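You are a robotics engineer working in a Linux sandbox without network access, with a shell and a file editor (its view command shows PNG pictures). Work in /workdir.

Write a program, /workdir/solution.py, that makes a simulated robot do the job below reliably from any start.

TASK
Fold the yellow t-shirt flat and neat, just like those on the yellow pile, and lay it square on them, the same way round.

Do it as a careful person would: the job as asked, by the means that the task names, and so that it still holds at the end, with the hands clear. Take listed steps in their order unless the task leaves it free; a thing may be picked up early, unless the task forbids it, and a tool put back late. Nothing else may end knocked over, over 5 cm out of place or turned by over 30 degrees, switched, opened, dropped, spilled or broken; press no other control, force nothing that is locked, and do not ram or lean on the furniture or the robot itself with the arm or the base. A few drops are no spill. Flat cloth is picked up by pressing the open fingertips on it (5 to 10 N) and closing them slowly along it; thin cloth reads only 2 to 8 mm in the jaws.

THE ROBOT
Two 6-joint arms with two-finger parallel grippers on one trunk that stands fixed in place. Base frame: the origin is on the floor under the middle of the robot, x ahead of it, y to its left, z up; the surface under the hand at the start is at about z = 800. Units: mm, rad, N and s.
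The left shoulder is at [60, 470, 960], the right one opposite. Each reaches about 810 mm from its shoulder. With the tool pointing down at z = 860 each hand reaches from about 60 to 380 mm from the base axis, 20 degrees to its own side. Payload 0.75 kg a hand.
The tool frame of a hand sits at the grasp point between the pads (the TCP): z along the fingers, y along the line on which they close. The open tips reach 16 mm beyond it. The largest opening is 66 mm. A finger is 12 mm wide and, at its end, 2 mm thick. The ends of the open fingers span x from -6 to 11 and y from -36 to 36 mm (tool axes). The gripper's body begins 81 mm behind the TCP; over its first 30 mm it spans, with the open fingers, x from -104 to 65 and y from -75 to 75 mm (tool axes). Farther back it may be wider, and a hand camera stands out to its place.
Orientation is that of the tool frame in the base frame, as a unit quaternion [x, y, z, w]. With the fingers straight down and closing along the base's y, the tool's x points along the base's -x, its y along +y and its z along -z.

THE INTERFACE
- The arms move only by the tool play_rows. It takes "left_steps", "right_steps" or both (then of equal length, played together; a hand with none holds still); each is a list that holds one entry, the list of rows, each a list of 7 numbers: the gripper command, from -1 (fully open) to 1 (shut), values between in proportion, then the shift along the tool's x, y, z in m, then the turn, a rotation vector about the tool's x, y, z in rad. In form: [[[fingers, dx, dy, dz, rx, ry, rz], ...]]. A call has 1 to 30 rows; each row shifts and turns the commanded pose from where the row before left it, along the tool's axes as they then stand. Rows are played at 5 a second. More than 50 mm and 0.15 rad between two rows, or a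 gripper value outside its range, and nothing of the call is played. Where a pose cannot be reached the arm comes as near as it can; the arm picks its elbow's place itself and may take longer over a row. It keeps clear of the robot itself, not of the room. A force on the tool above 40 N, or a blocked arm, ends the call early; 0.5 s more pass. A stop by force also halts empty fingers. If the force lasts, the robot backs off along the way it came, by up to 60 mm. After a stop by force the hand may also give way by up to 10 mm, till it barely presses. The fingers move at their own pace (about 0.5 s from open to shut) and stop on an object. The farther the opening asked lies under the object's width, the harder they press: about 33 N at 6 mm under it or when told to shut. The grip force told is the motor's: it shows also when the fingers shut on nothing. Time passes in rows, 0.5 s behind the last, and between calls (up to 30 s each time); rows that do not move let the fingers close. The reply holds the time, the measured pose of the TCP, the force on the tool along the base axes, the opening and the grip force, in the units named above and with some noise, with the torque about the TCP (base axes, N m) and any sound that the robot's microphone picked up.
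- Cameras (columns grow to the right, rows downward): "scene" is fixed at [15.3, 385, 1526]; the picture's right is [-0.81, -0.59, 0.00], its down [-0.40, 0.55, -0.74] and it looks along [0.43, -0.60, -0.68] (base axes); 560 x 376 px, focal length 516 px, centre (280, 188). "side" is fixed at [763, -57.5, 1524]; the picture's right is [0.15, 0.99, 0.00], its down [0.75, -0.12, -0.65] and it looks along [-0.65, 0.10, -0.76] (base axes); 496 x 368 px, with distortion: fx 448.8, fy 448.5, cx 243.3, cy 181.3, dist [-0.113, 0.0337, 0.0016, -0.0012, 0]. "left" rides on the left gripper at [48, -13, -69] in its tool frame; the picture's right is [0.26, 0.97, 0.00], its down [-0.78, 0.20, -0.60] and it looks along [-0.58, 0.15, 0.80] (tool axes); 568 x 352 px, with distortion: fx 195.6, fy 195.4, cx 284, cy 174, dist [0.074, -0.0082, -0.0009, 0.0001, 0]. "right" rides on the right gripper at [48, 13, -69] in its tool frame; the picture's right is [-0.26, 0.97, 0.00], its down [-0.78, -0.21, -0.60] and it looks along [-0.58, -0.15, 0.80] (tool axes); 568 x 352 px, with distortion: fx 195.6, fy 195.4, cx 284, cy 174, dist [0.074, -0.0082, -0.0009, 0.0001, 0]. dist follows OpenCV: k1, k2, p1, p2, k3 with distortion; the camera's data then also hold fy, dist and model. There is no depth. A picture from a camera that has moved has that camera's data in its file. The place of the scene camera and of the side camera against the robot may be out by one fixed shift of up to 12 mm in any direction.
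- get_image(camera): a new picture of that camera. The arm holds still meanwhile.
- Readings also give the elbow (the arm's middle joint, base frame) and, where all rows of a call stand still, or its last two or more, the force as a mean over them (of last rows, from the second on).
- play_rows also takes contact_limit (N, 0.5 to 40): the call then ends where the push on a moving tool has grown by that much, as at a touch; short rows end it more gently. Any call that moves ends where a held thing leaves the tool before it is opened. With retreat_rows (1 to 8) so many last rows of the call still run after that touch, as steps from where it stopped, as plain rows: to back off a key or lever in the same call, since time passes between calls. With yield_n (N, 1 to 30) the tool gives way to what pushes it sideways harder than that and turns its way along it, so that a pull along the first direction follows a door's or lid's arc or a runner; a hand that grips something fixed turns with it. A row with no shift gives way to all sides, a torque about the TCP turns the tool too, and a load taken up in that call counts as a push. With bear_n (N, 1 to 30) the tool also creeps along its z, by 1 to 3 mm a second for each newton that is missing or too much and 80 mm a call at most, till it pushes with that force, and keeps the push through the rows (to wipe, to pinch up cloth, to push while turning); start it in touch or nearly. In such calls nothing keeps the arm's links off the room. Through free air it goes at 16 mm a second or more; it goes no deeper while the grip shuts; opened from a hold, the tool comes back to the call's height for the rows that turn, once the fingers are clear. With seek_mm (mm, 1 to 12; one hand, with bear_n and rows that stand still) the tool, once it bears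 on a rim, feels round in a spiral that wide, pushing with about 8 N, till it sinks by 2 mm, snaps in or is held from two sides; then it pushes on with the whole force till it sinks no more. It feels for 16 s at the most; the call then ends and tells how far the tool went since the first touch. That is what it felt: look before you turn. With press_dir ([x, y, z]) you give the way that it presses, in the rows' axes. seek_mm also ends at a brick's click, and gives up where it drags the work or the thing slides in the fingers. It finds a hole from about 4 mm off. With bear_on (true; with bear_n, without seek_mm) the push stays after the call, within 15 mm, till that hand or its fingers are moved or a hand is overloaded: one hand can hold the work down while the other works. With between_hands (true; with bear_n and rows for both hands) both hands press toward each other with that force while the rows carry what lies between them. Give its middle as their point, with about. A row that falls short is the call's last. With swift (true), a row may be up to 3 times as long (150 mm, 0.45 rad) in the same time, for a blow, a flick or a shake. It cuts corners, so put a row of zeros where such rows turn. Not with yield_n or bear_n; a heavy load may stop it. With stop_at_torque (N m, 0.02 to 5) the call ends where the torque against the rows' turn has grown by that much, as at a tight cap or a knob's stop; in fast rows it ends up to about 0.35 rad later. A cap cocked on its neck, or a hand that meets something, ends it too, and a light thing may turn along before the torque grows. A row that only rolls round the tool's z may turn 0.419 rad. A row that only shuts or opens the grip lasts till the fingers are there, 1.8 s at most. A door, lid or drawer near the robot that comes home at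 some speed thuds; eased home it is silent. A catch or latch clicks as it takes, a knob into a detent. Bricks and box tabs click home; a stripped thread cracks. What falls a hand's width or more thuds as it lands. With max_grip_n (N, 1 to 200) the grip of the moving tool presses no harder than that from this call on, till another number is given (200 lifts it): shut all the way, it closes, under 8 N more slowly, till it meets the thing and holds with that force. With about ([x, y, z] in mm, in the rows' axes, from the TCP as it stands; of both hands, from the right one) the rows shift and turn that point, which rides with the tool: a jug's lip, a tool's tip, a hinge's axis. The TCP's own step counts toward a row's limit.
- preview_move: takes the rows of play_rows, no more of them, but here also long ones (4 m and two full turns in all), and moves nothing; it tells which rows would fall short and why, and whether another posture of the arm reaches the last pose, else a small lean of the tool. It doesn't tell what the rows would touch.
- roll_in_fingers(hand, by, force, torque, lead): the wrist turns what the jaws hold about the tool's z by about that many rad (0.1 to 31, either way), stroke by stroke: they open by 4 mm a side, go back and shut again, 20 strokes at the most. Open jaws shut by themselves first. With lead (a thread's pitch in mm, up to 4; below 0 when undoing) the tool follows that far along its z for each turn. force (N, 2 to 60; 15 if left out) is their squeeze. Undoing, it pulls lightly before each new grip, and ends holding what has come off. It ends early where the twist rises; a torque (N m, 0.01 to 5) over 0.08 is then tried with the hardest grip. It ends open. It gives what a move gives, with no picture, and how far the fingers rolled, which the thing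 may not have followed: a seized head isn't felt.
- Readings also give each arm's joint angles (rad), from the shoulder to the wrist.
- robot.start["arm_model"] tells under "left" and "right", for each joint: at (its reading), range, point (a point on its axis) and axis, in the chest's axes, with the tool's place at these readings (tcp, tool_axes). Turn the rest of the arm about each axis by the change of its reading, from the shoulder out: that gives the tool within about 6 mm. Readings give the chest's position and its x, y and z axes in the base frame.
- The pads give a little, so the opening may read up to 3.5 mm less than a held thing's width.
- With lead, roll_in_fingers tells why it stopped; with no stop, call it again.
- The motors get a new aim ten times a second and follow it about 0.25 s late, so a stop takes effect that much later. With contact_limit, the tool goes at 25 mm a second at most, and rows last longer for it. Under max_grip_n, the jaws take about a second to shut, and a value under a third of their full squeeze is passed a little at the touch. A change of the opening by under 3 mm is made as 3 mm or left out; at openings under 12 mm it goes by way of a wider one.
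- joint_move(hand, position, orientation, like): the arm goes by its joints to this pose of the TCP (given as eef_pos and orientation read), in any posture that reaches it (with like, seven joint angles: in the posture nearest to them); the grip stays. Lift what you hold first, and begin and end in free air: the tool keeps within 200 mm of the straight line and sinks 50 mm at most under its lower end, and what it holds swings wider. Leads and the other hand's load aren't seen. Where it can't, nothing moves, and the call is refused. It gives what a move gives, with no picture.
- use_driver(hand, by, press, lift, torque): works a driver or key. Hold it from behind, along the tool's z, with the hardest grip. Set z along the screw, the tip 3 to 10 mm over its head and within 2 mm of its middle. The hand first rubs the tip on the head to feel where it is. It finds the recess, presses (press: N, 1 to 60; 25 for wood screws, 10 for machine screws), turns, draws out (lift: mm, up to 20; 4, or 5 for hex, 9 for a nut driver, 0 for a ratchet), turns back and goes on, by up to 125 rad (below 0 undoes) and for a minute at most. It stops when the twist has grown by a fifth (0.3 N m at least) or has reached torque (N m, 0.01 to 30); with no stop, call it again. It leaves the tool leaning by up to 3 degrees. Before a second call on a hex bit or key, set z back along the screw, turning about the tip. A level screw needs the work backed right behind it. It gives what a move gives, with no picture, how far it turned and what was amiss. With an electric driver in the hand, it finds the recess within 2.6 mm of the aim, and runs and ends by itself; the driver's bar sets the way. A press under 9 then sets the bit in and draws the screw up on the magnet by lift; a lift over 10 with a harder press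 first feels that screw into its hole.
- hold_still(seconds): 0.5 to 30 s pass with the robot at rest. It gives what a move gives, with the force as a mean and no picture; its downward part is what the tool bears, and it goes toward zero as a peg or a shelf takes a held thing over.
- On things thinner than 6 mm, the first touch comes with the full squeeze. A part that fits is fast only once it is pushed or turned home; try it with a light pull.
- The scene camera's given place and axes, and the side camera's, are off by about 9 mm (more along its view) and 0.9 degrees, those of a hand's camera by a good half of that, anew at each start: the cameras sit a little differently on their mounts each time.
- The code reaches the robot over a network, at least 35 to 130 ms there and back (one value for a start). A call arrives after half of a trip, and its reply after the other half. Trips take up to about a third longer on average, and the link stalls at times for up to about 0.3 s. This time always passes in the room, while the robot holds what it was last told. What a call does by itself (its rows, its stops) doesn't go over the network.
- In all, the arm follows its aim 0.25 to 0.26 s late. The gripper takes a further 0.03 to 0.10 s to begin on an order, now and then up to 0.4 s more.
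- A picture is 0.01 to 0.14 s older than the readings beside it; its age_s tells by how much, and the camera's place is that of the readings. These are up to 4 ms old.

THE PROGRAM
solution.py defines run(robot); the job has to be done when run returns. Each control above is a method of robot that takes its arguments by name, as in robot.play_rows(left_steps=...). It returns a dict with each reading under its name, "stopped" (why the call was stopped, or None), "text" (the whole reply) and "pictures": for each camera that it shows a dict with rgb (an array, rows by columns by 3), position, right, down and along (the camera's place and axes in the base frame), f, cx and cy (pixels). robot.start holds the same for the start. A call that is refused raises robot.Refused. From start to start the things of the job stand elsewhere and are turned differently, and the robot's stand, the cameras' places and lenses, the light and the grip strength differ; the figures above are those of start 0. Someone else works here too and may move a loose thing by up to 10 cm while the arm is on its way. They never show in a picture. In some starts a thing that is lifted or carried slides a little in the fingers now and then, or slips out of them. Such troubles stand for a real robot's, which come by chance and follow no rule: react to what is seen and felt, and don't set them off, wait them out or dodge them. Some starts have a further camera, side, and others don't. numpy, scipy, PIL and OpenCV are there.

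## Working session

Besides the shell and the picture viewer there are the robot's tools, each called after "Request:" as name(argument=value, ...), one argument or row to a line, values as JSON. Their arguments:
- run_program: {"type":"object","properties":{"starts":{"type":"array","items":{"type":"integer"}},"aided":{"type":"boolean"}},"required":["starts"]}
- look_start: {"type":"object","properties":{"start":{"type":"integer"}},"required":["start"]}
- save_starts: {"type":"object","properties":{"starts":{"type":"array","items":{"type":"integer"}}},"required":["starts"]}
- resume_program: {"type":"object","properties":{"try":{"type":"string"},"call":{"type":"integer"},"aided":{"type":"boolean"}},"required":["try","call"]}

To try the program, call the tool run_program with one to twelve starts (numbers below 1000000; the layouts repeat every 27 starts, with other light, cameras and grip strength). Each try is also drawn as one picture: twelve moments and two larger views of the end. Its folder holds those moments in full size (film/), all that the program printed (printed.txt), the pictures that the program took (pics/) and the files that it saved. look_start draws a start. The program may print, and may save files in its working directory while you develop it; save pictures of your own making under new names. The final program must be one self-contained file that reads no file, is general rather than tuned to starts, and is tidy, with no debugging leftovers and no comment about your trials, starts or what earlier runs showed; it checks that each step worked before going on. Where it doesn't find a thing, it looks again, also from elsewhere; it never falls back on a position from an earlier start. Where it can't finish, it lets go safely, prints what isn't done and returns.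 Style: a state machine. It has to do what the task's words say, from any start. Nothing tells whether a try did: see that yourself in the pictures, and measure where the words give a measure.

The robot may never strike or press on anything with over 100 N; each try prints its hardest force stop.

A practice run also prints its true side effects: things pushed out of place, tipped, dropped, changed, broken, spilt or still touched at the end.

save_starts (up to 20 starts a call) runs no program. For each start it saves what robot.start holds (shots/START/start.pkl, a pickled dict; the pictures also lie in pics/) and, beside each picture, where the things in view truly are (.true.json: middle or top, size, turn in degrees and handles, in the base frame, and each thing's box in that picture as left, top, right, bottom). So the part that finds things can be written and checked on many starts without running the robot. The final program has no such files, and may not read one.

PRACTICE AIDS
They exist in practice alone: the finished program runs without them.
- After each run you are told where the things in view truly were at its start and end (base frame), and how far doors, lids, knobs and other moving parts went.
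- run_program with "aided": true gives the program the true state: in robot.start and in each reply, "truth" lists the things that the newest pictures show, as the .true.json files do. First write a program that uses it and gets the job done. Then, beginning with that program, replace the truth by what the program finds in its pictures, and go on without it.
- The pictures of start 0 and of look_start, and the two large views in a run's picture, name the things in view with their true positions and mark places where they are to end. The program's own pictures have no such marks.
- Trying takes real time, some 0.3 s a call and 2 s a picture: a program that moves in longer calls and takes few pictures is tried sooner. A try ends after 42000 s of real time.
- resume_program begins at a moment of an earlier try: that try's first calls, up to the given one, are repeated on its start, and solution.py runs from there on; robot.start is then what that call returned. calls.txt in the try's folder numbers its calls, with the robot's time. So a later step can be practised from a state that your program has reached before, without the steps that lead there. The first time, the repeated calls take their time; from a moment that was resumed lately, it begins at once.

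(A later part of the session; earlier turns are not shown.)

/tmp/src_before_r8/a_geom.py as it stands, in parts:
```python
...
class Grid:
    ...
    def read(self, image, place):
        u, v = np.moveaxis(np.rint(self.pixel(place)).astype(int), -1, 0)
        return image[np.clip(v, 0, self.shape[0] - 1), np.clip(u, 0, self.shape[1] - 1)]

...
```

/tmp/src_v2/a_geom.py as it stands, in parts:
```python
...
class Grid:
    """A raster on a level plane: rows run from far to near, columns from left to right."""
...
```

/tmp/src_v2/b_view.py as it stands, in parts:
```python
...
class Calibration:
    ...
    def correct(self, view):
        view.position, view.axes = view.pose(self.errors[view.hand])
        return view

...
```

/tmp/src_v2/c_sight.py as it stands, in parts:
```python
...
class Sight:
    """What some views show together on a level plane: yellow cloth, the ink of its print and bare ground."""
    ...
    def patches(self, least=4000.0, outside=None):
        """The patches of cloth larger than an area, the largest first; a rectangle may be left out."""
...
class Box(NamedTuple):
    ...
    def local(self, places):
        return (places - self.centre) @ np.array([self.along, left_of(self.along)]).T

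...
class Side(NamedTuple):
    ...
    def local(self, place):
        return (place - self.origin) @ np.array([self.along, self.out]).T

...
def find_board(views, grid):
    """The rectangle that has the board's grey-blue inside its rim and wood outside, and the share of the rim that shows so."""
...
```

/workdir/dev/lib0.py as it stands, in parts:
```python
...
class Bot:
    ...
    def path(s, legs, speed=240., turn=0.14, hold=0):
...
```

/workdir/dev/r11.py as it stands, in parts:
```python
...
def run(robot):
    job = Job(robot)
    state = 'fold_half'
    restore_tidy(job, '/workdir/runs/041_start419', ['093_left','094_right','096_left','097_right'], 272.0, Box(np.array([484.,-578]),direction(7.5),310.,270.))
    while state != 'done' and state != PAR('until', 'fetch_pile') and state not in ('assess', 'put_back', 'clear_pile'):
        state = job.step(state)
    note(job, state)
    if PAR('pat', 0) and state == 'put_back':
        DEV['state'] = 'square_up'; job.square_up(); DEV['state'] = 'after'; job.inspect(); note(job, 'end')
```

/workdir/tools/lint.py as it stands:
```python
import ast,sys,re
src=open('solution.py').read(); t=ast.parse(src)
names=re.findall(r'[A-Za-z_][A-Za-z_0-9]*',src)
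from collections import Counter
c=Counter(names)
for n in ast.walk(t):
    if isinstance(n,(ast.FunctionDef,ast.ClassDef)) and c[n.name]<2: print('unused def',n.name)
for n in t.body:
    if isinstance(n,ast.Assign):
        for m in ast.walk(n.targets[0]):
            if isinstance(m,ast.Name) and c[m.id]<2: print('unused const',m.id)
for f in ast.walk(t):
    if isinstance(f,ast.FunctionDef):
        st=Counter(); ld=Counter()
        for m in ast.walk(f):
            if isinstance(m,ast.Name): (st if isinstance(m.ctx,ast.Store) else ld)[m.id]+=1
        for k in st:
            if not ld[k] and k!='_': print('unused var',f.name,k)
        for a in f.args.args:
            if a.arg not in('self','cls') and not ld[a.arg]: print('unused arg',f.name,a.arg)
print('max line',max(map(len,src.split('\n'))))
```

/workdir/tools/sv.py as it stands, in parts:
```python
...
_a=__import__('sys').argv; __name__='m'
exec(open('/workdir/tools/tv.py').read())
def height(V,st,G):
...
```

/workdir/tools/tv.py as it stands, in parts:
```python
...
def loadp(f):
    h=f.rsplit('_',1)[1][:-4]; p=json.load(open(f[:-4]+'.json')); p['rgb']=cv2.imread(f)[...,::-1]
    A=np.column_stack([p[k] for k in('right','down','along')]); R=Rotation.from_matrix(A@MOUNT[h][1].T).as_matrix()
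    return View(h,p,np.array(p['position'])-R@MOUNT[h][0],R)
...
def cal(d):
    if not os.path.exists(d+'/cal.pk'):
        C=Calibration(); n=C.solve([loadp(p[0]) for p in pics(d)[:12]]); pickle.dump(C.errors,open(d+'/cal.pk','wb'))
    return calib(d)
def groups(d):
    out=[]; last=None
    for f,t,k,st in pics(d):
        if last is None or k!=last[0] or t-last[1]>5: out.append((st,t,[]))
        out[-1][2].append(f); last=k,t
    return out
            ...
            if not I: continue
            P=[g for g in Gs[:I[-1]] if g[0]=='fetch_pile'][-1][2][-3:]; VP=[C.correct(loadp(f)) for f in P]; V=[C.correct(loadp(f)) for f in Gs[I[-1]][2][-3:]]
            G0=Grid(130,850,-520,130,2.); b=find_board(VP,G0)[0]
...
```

View /workdir/view/a.png

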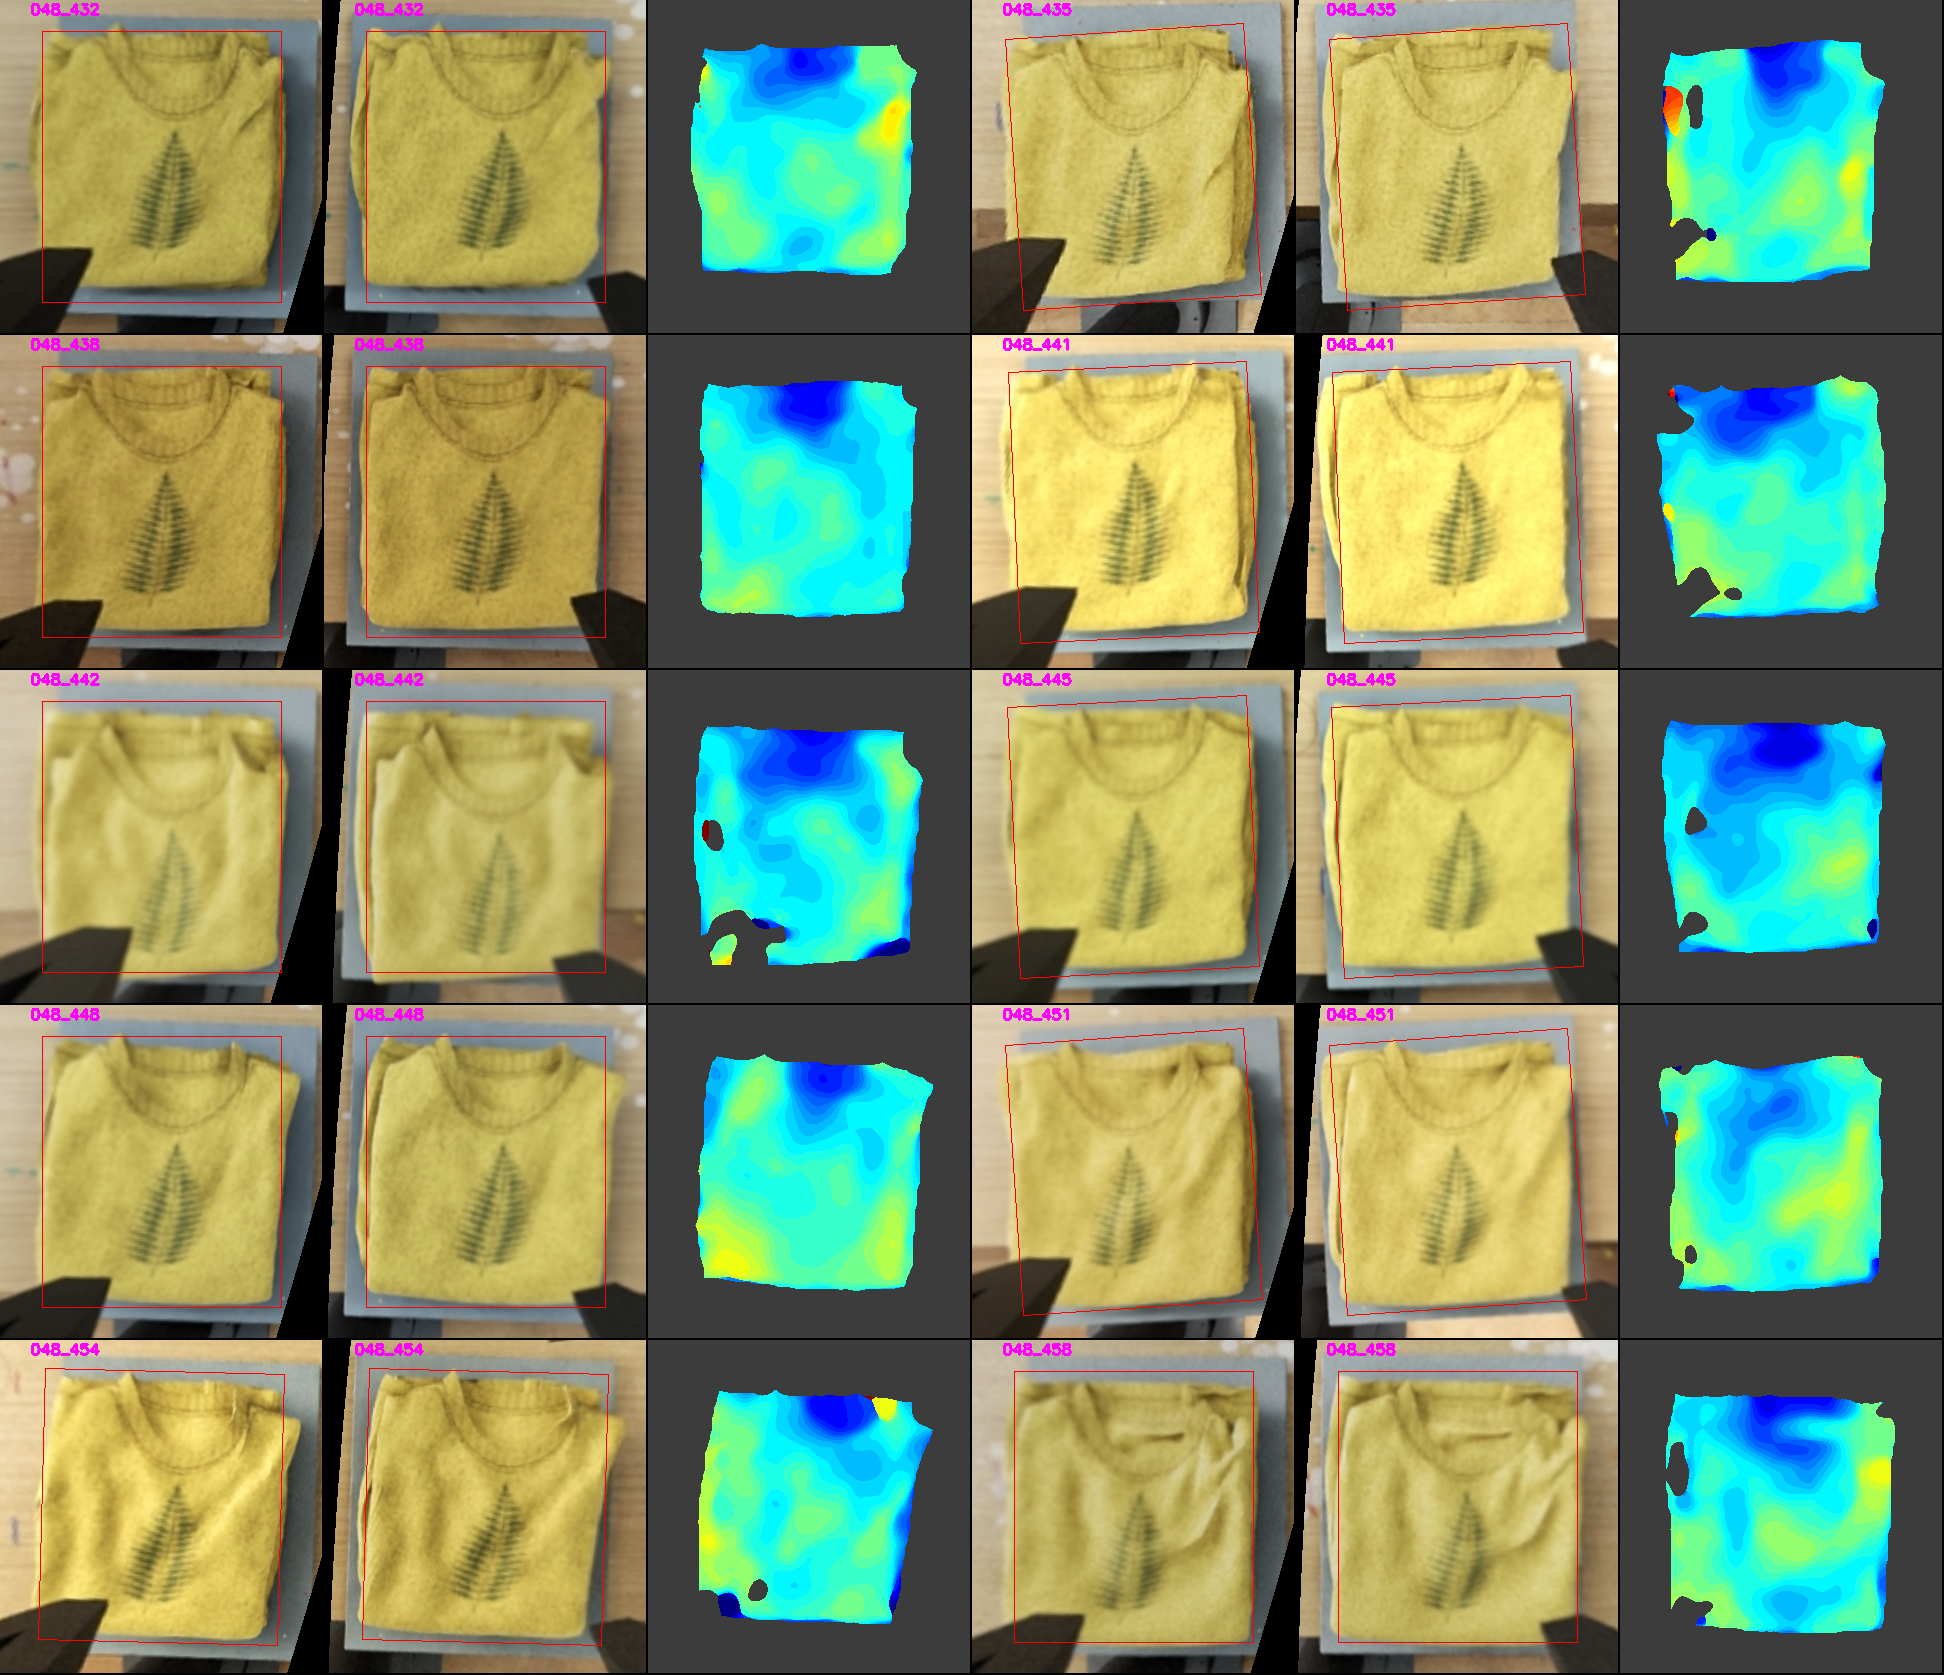

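```bash
cd /workdir; export OMP_NUM_THREADS=1; ls runs/048_start442 runs/048_start442/film; cat > tools/so.py <<'EOF'
"""so.py globs: how far anything sticks out of the stacked shirt's own rectangle"""
_a=__import__('sys').argv; __name__='m'
exec(open('/workdir/tools/tv.py').read())
for d in sorted(glob.glob('/workdir/runs/'+_a[1])):
    C=cal(d); Gs=groups(d); I=[i for i,g in enumerate(Gs) if g[0]=='inspect']
    V=[C.correct(loadp(f)) for f in Gs[I[-1]][2][-3:]]; VP=[C.correct(loadp(f)) for f in [g for g in Gs[:I[-1]] if g[0]=='fetch_pile'][-1][2][-3:]]
    G0=Grid(130,850,-520,130,2.); b=find_board(VP,G0)[0]
    pile=min(Sight(VP,G0,844).patches(),key=lambda p:np.linalg.norm(p.centre-b.centre)).box(b.along)
    st=min(Sight(V,G0,860).patches(),key=lambda p:np.linalg.norm(p.centre-b.centre)); own=st.box(pile.along); out=[]
    for box in (own,pile):
        L=box.local(st.outline); r=[]
        for ax,s in((0,1),(0,-1),(1,1),(1,-1)):
            m=(s*L[:,ax]>60)&(np.abs(L[:,1-ax])<80); r.append((s*L[:,ax]).max()-np.median(s*L[m,ax]))
        out.append(np.round(r))
    print(os.path.basename(d),'beyond own median edges',out[0],'same in pile axes',out[1],'pile',round(pile.length),round(pile.width))
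EOF
python3 tools/so.py '048_*'
python3 - <<'EOF'
import numpy as np
T={432:((468,-574),[(561,-512),(591,-585)],(581,-572),(466,-578),-79),435:((535,-647),[(646,-604),(660,-677)],(643,-656),(541,-654),-85),
438:((480,-470),[(591,-417),(610,-506)],(589,-458),(487,-471),-82),441:((472,-568),[(580,-480),(601,-603)],(586,-561),(477,-575),-79),
442:((454,-634),[(572,-566),(583,-654)],(560,-627),(476,-628),-83),445:((463,-667),[(583,-619),(581,-726)],(572,-681),(470,-671),-90),
448:((475,-569),[(567,-488),(596,-577)],(587,-546),(482,-562),-71),451:((499,-628),[(625,-590),(615,-683)],(611,-643),(509,-632),-92),
454:((468,-604),[(559,-558),(598,-623)],(582,-600),(475,-606),-75),458:((445,-528),[(565,-465),(568,-575)],(551,-532),(462,-527),-85)}
for k,(m,h,n,p,t) in T.items():
    a=np.radians(t+90); R=np.array([[np.cos(a),np.sin(a)],[-np.sin(a),np.cos(a)]]); f=lambda q:(R@(np.array(q)-p)).round()
    print(k,'middle',f(m),'hem',f(h[0]),f(h[1]),'neck',f(n))
EOF
python3 - <<'EOF'
import glob,cv2,numpy as np
ims=[]
for d in sorted(glob.glob('/workdir/runs/048_*')):
    im=cv2.imread(d+'/film.png')[600:]; im=cv2.resize(im,None,fx=.75,fy=.75,interpolation=cv2.INTER_AREA); cv2.putText(im,d[-3:],(5,25),0,.8,(255,0,255),2); ims.append(im)
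cv2.imwrite('/workdir/view/ends.png',np.vstack([np.hstack(ims[i:i+2]) for i in range(0,10,2)]))
EOF
```

```text
runs/048_start442:
cal.pk
calls.txt
film
film.png
pics
printed.txt
solution.py

runs/048_start442/film:
00_0s.png
01_20s.png
02_38s.png
03_55s.png
04_75s.png
05_93s.png
06_113s.png
07_134s.png
08_159s.png
09_188s.png
10_228s.png
11_261s.png
048_start432 beyond own median edges [5. 1. 3. 7.] same in pile axes [4. 2. 4. 8.] pile 228 208
048_start435 beyond own median edges [ 4.  2.  4. 10.] same in pile axes [ 4.  5.  2. 15.] pile 234 210
048_start438 beyond own median edges [2. 2. 2. 4.] same in pile axes [2. 2. 2. 4.] pile 232 208
048_start441 beyond own median edges [9. 2. 3. 3.] same in pile axes [10.  2.  3.  3.] pile 235 212
048_start442 beyond own median edges [4. 0. 2. 6.] same in pile axes [4. 1. 2. 6.] pile 236 210
048_start445 beyond own median edges [4. 2. 5. 4.] same in pile axes [ 9.  2.  3. 10.] pile 228 208
048_start448 beyond own median edges [8. 2. 3. 5.] same in pile axes [10.  2.  4. 12.] pile 232 208
048_start451 beyond own median edges [7. 3. 8. 4.] same in pile axes [9. 2. 3. 7.] pile 231 208
048_start454 beyond own median edges [ 4.  2.  4. 14.] same in pile axes [ 7.  1.  3. 18.] pile 229 210
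048_start458 beyond own median edges [2. 2. 4. 2.] same in pile axes [6. 2. 2. 4.] pile 232 210
432 middle [3. 4.] hem [106.  47.] [121. -31.] neck [114. -16.]
435 middle [-5.  7.] hem [109.  41.] [117. -33.] neck [101. -11.]
438 middle [-7.  2.] hem [111.  39.] [117. -52.] neck [103.  -1.]
441 middle [-4.  8.] hem [119.  74.] [116. -51.] neck [110.  -7.]
442 middle [-23.  -3.] hem [103.  50.] [103. -39.] neck [83. -9.]
445 middle [-7.  4.] hem [113.  52.] [111. -55.] neck [102. -10.]
448 middle [-9. -4.] hem [104.  42.] [103. -51.] neck [104. -19.]
451 middle [-10.   4.] hem [114.  46.] [108. -47.] neck [102.  -7.]
454 middle [-6.  4.] hem [94. 25.] [114. -48.] neck [105. -22.]
458 middle [-17.   0.] hem [108.  53.] [101. -57.] neck [ 88. -13.]
```

View /workdir/view/ends.png

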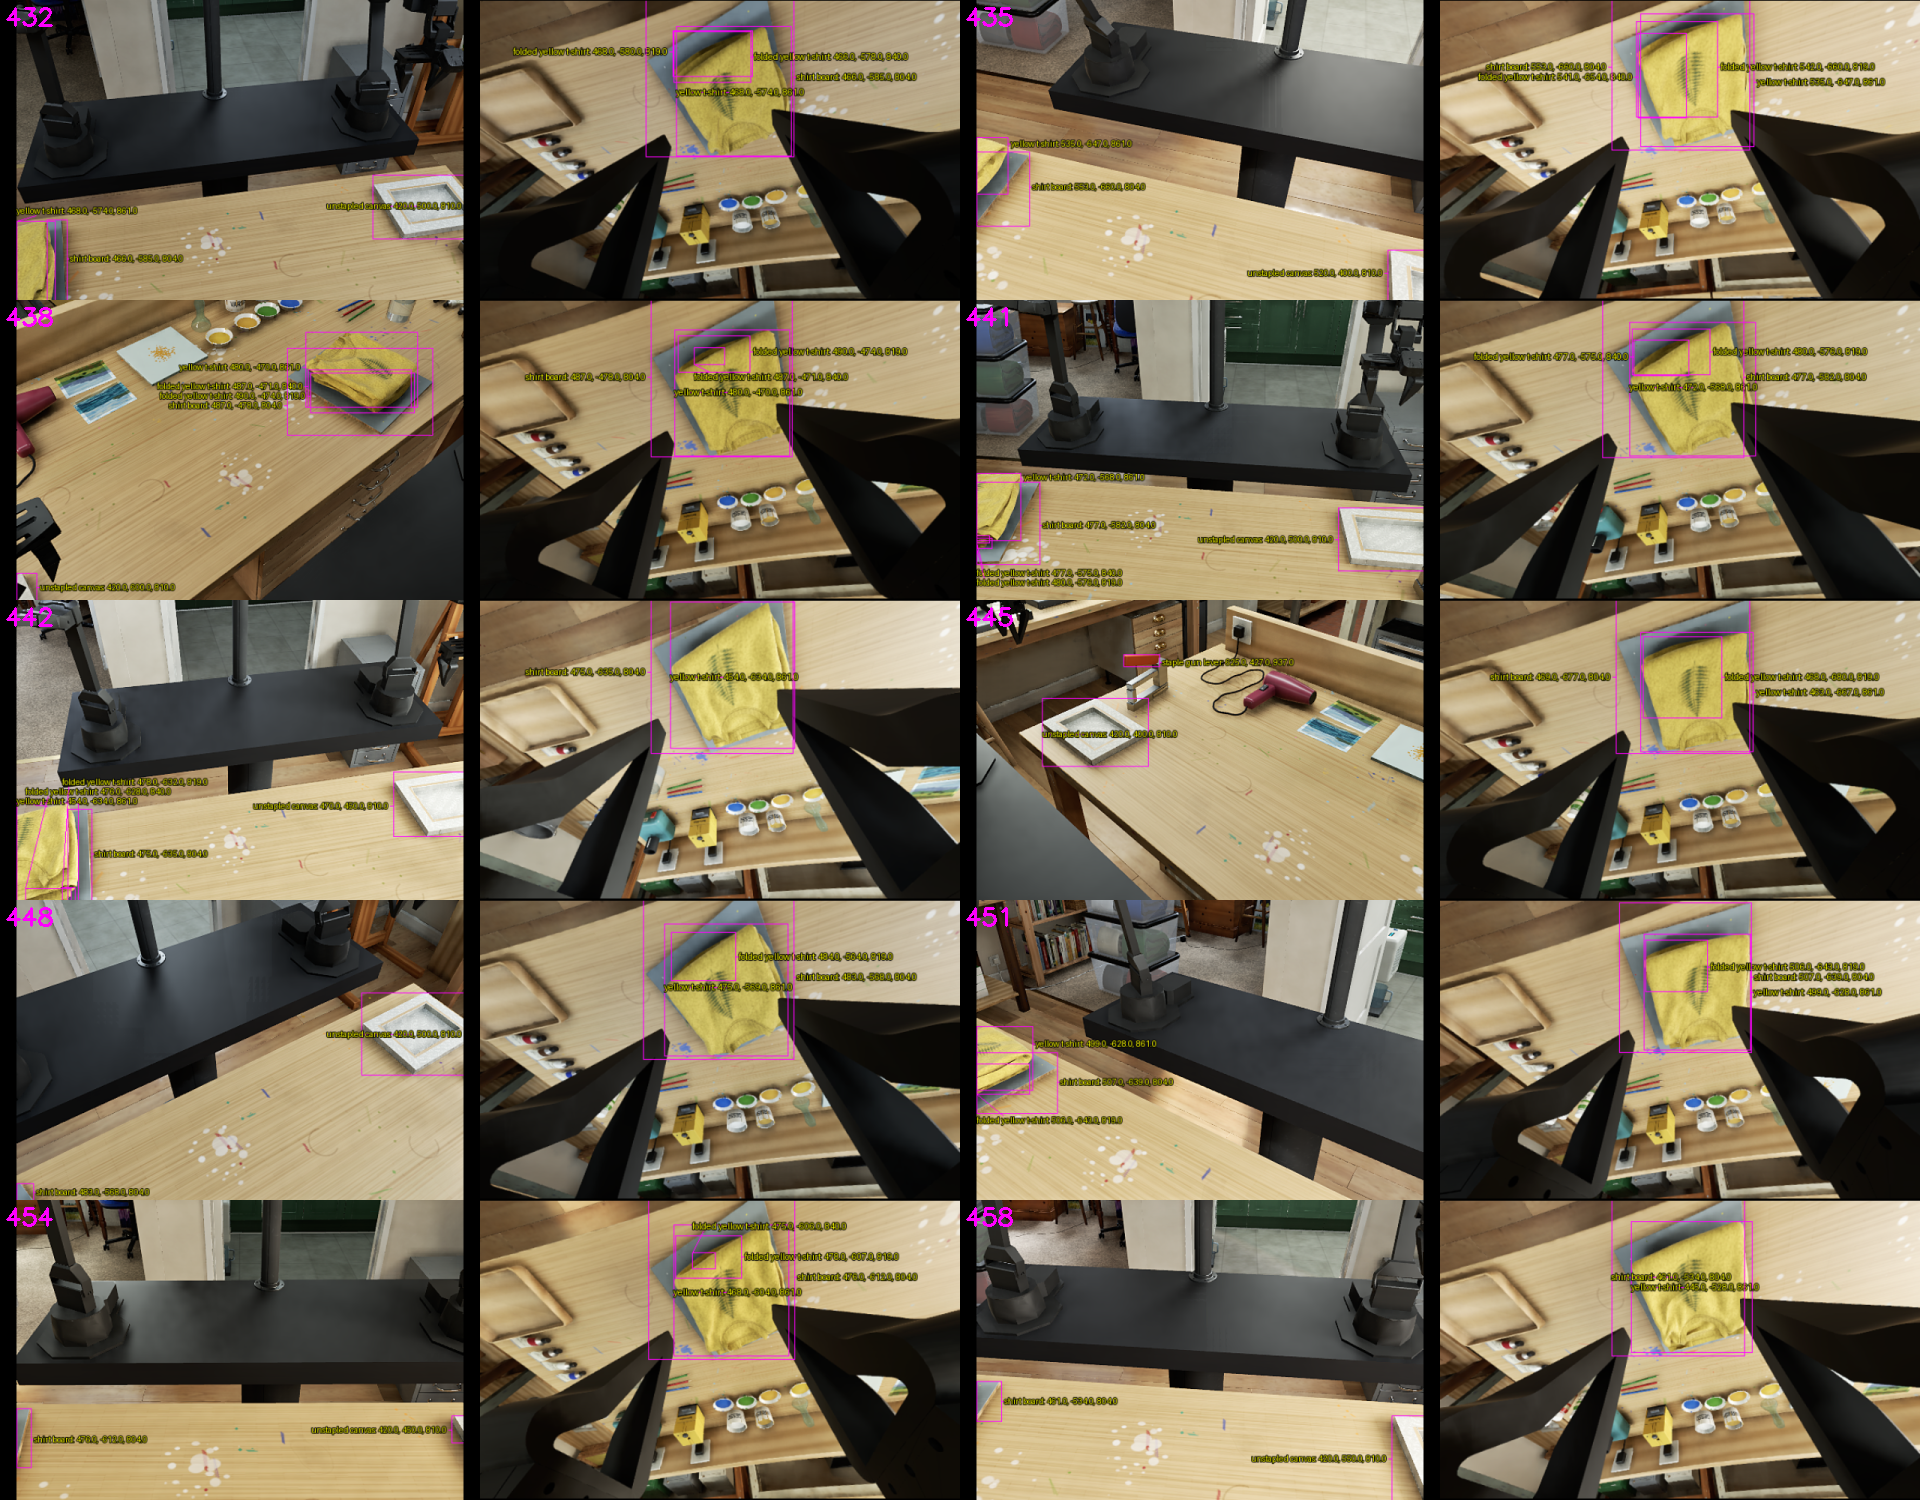

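View /workdir/runs/048_start458/film.png

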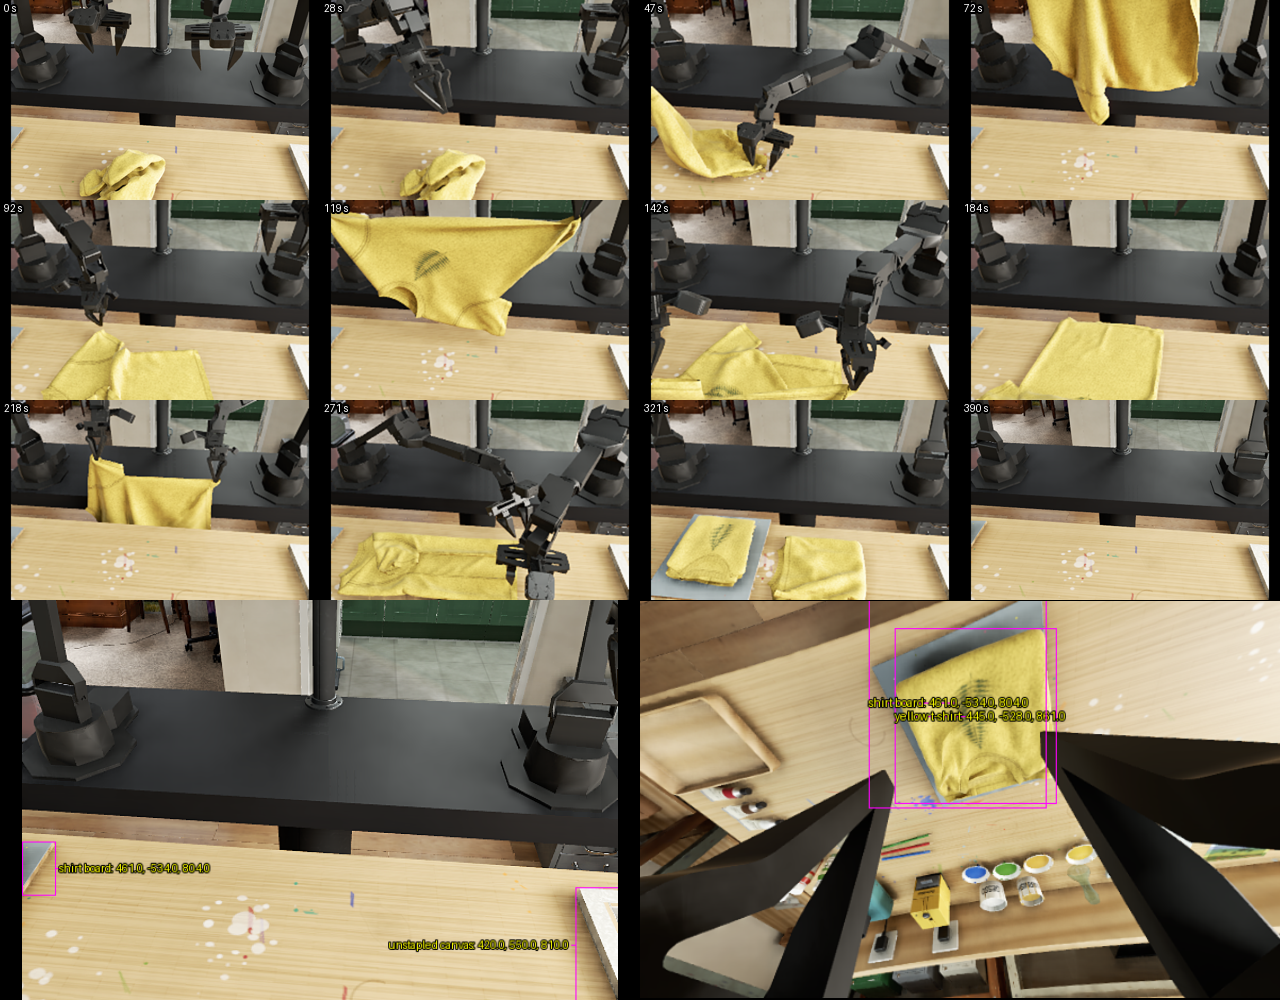

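```bash
cd /workdir; cmp solution.py runs/048_start458/solution.py && echo "same as tested"; grep -c -E 'LOG|VARIANT|PAR\(|open\(|pickle|truth' solution.py; grep -n '^import\|^from' solution.py; grep -n '#' solution.py | cut -c1-150 | head -50; python3 tools/lint.py
```

```text
same as tested
0
9:from typing import NamedTuple
11:import cv2
12:import numpy as np
13:from scipy.spatial import cKDTree
14:from scipy.spatial.transform import Rotation
28:# ---------------------------------------------------------------- geometry
130:# ---------------------------------------------------------------- cameras
269:# ---------------------------------------------------------------- seeing cloth
434:# One side of a flat t-shirt: along the seam from the hem, and outward from the seam.
445:# The collar's end of the outline: from the middle of the neck sideways, and outward.
517:# ---------------------------------------------------------------- seeing the bench and the pile's board
565:# ---------------------------------------------------------------- moving
839:# ---------------------------------------------------------------- handling cloth
959:# ---------------------------------------------------------------- sliding the board
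1062:# ---------------------------------------------------------------- the job
1071:# Where the hands hold a side, in its own axes.
1073:# Trailing a shirt that hangs by one end: how far the hand is to its own side, how high, and how it leans.
1075:# Laying a shirt that hangs by one side; first the hem's hand, then the cuff's.
1076:# Lifting it and lowering it before the bench: how far the hands are beyond the bench's edge, and how high.
1079:# Drawing it over the edge, then dropping that side or folding it in: how far the hands are beyond the fold, and how high.
1083:# Laying the folded shirt: the hands' distance from its fold and their height, as shares of its length, and how far it is over.
1136:    # ------------------------------------------------------------ looking
1189:    # ------------------------------------------------------------ spreading the shirt
1414:    # ------------------------------------------------------------ folding
1531:    # ------------------------------------------------------------ stacking
1665:    # ------------------------------------------------------------ when something went wrong
max line 144
```

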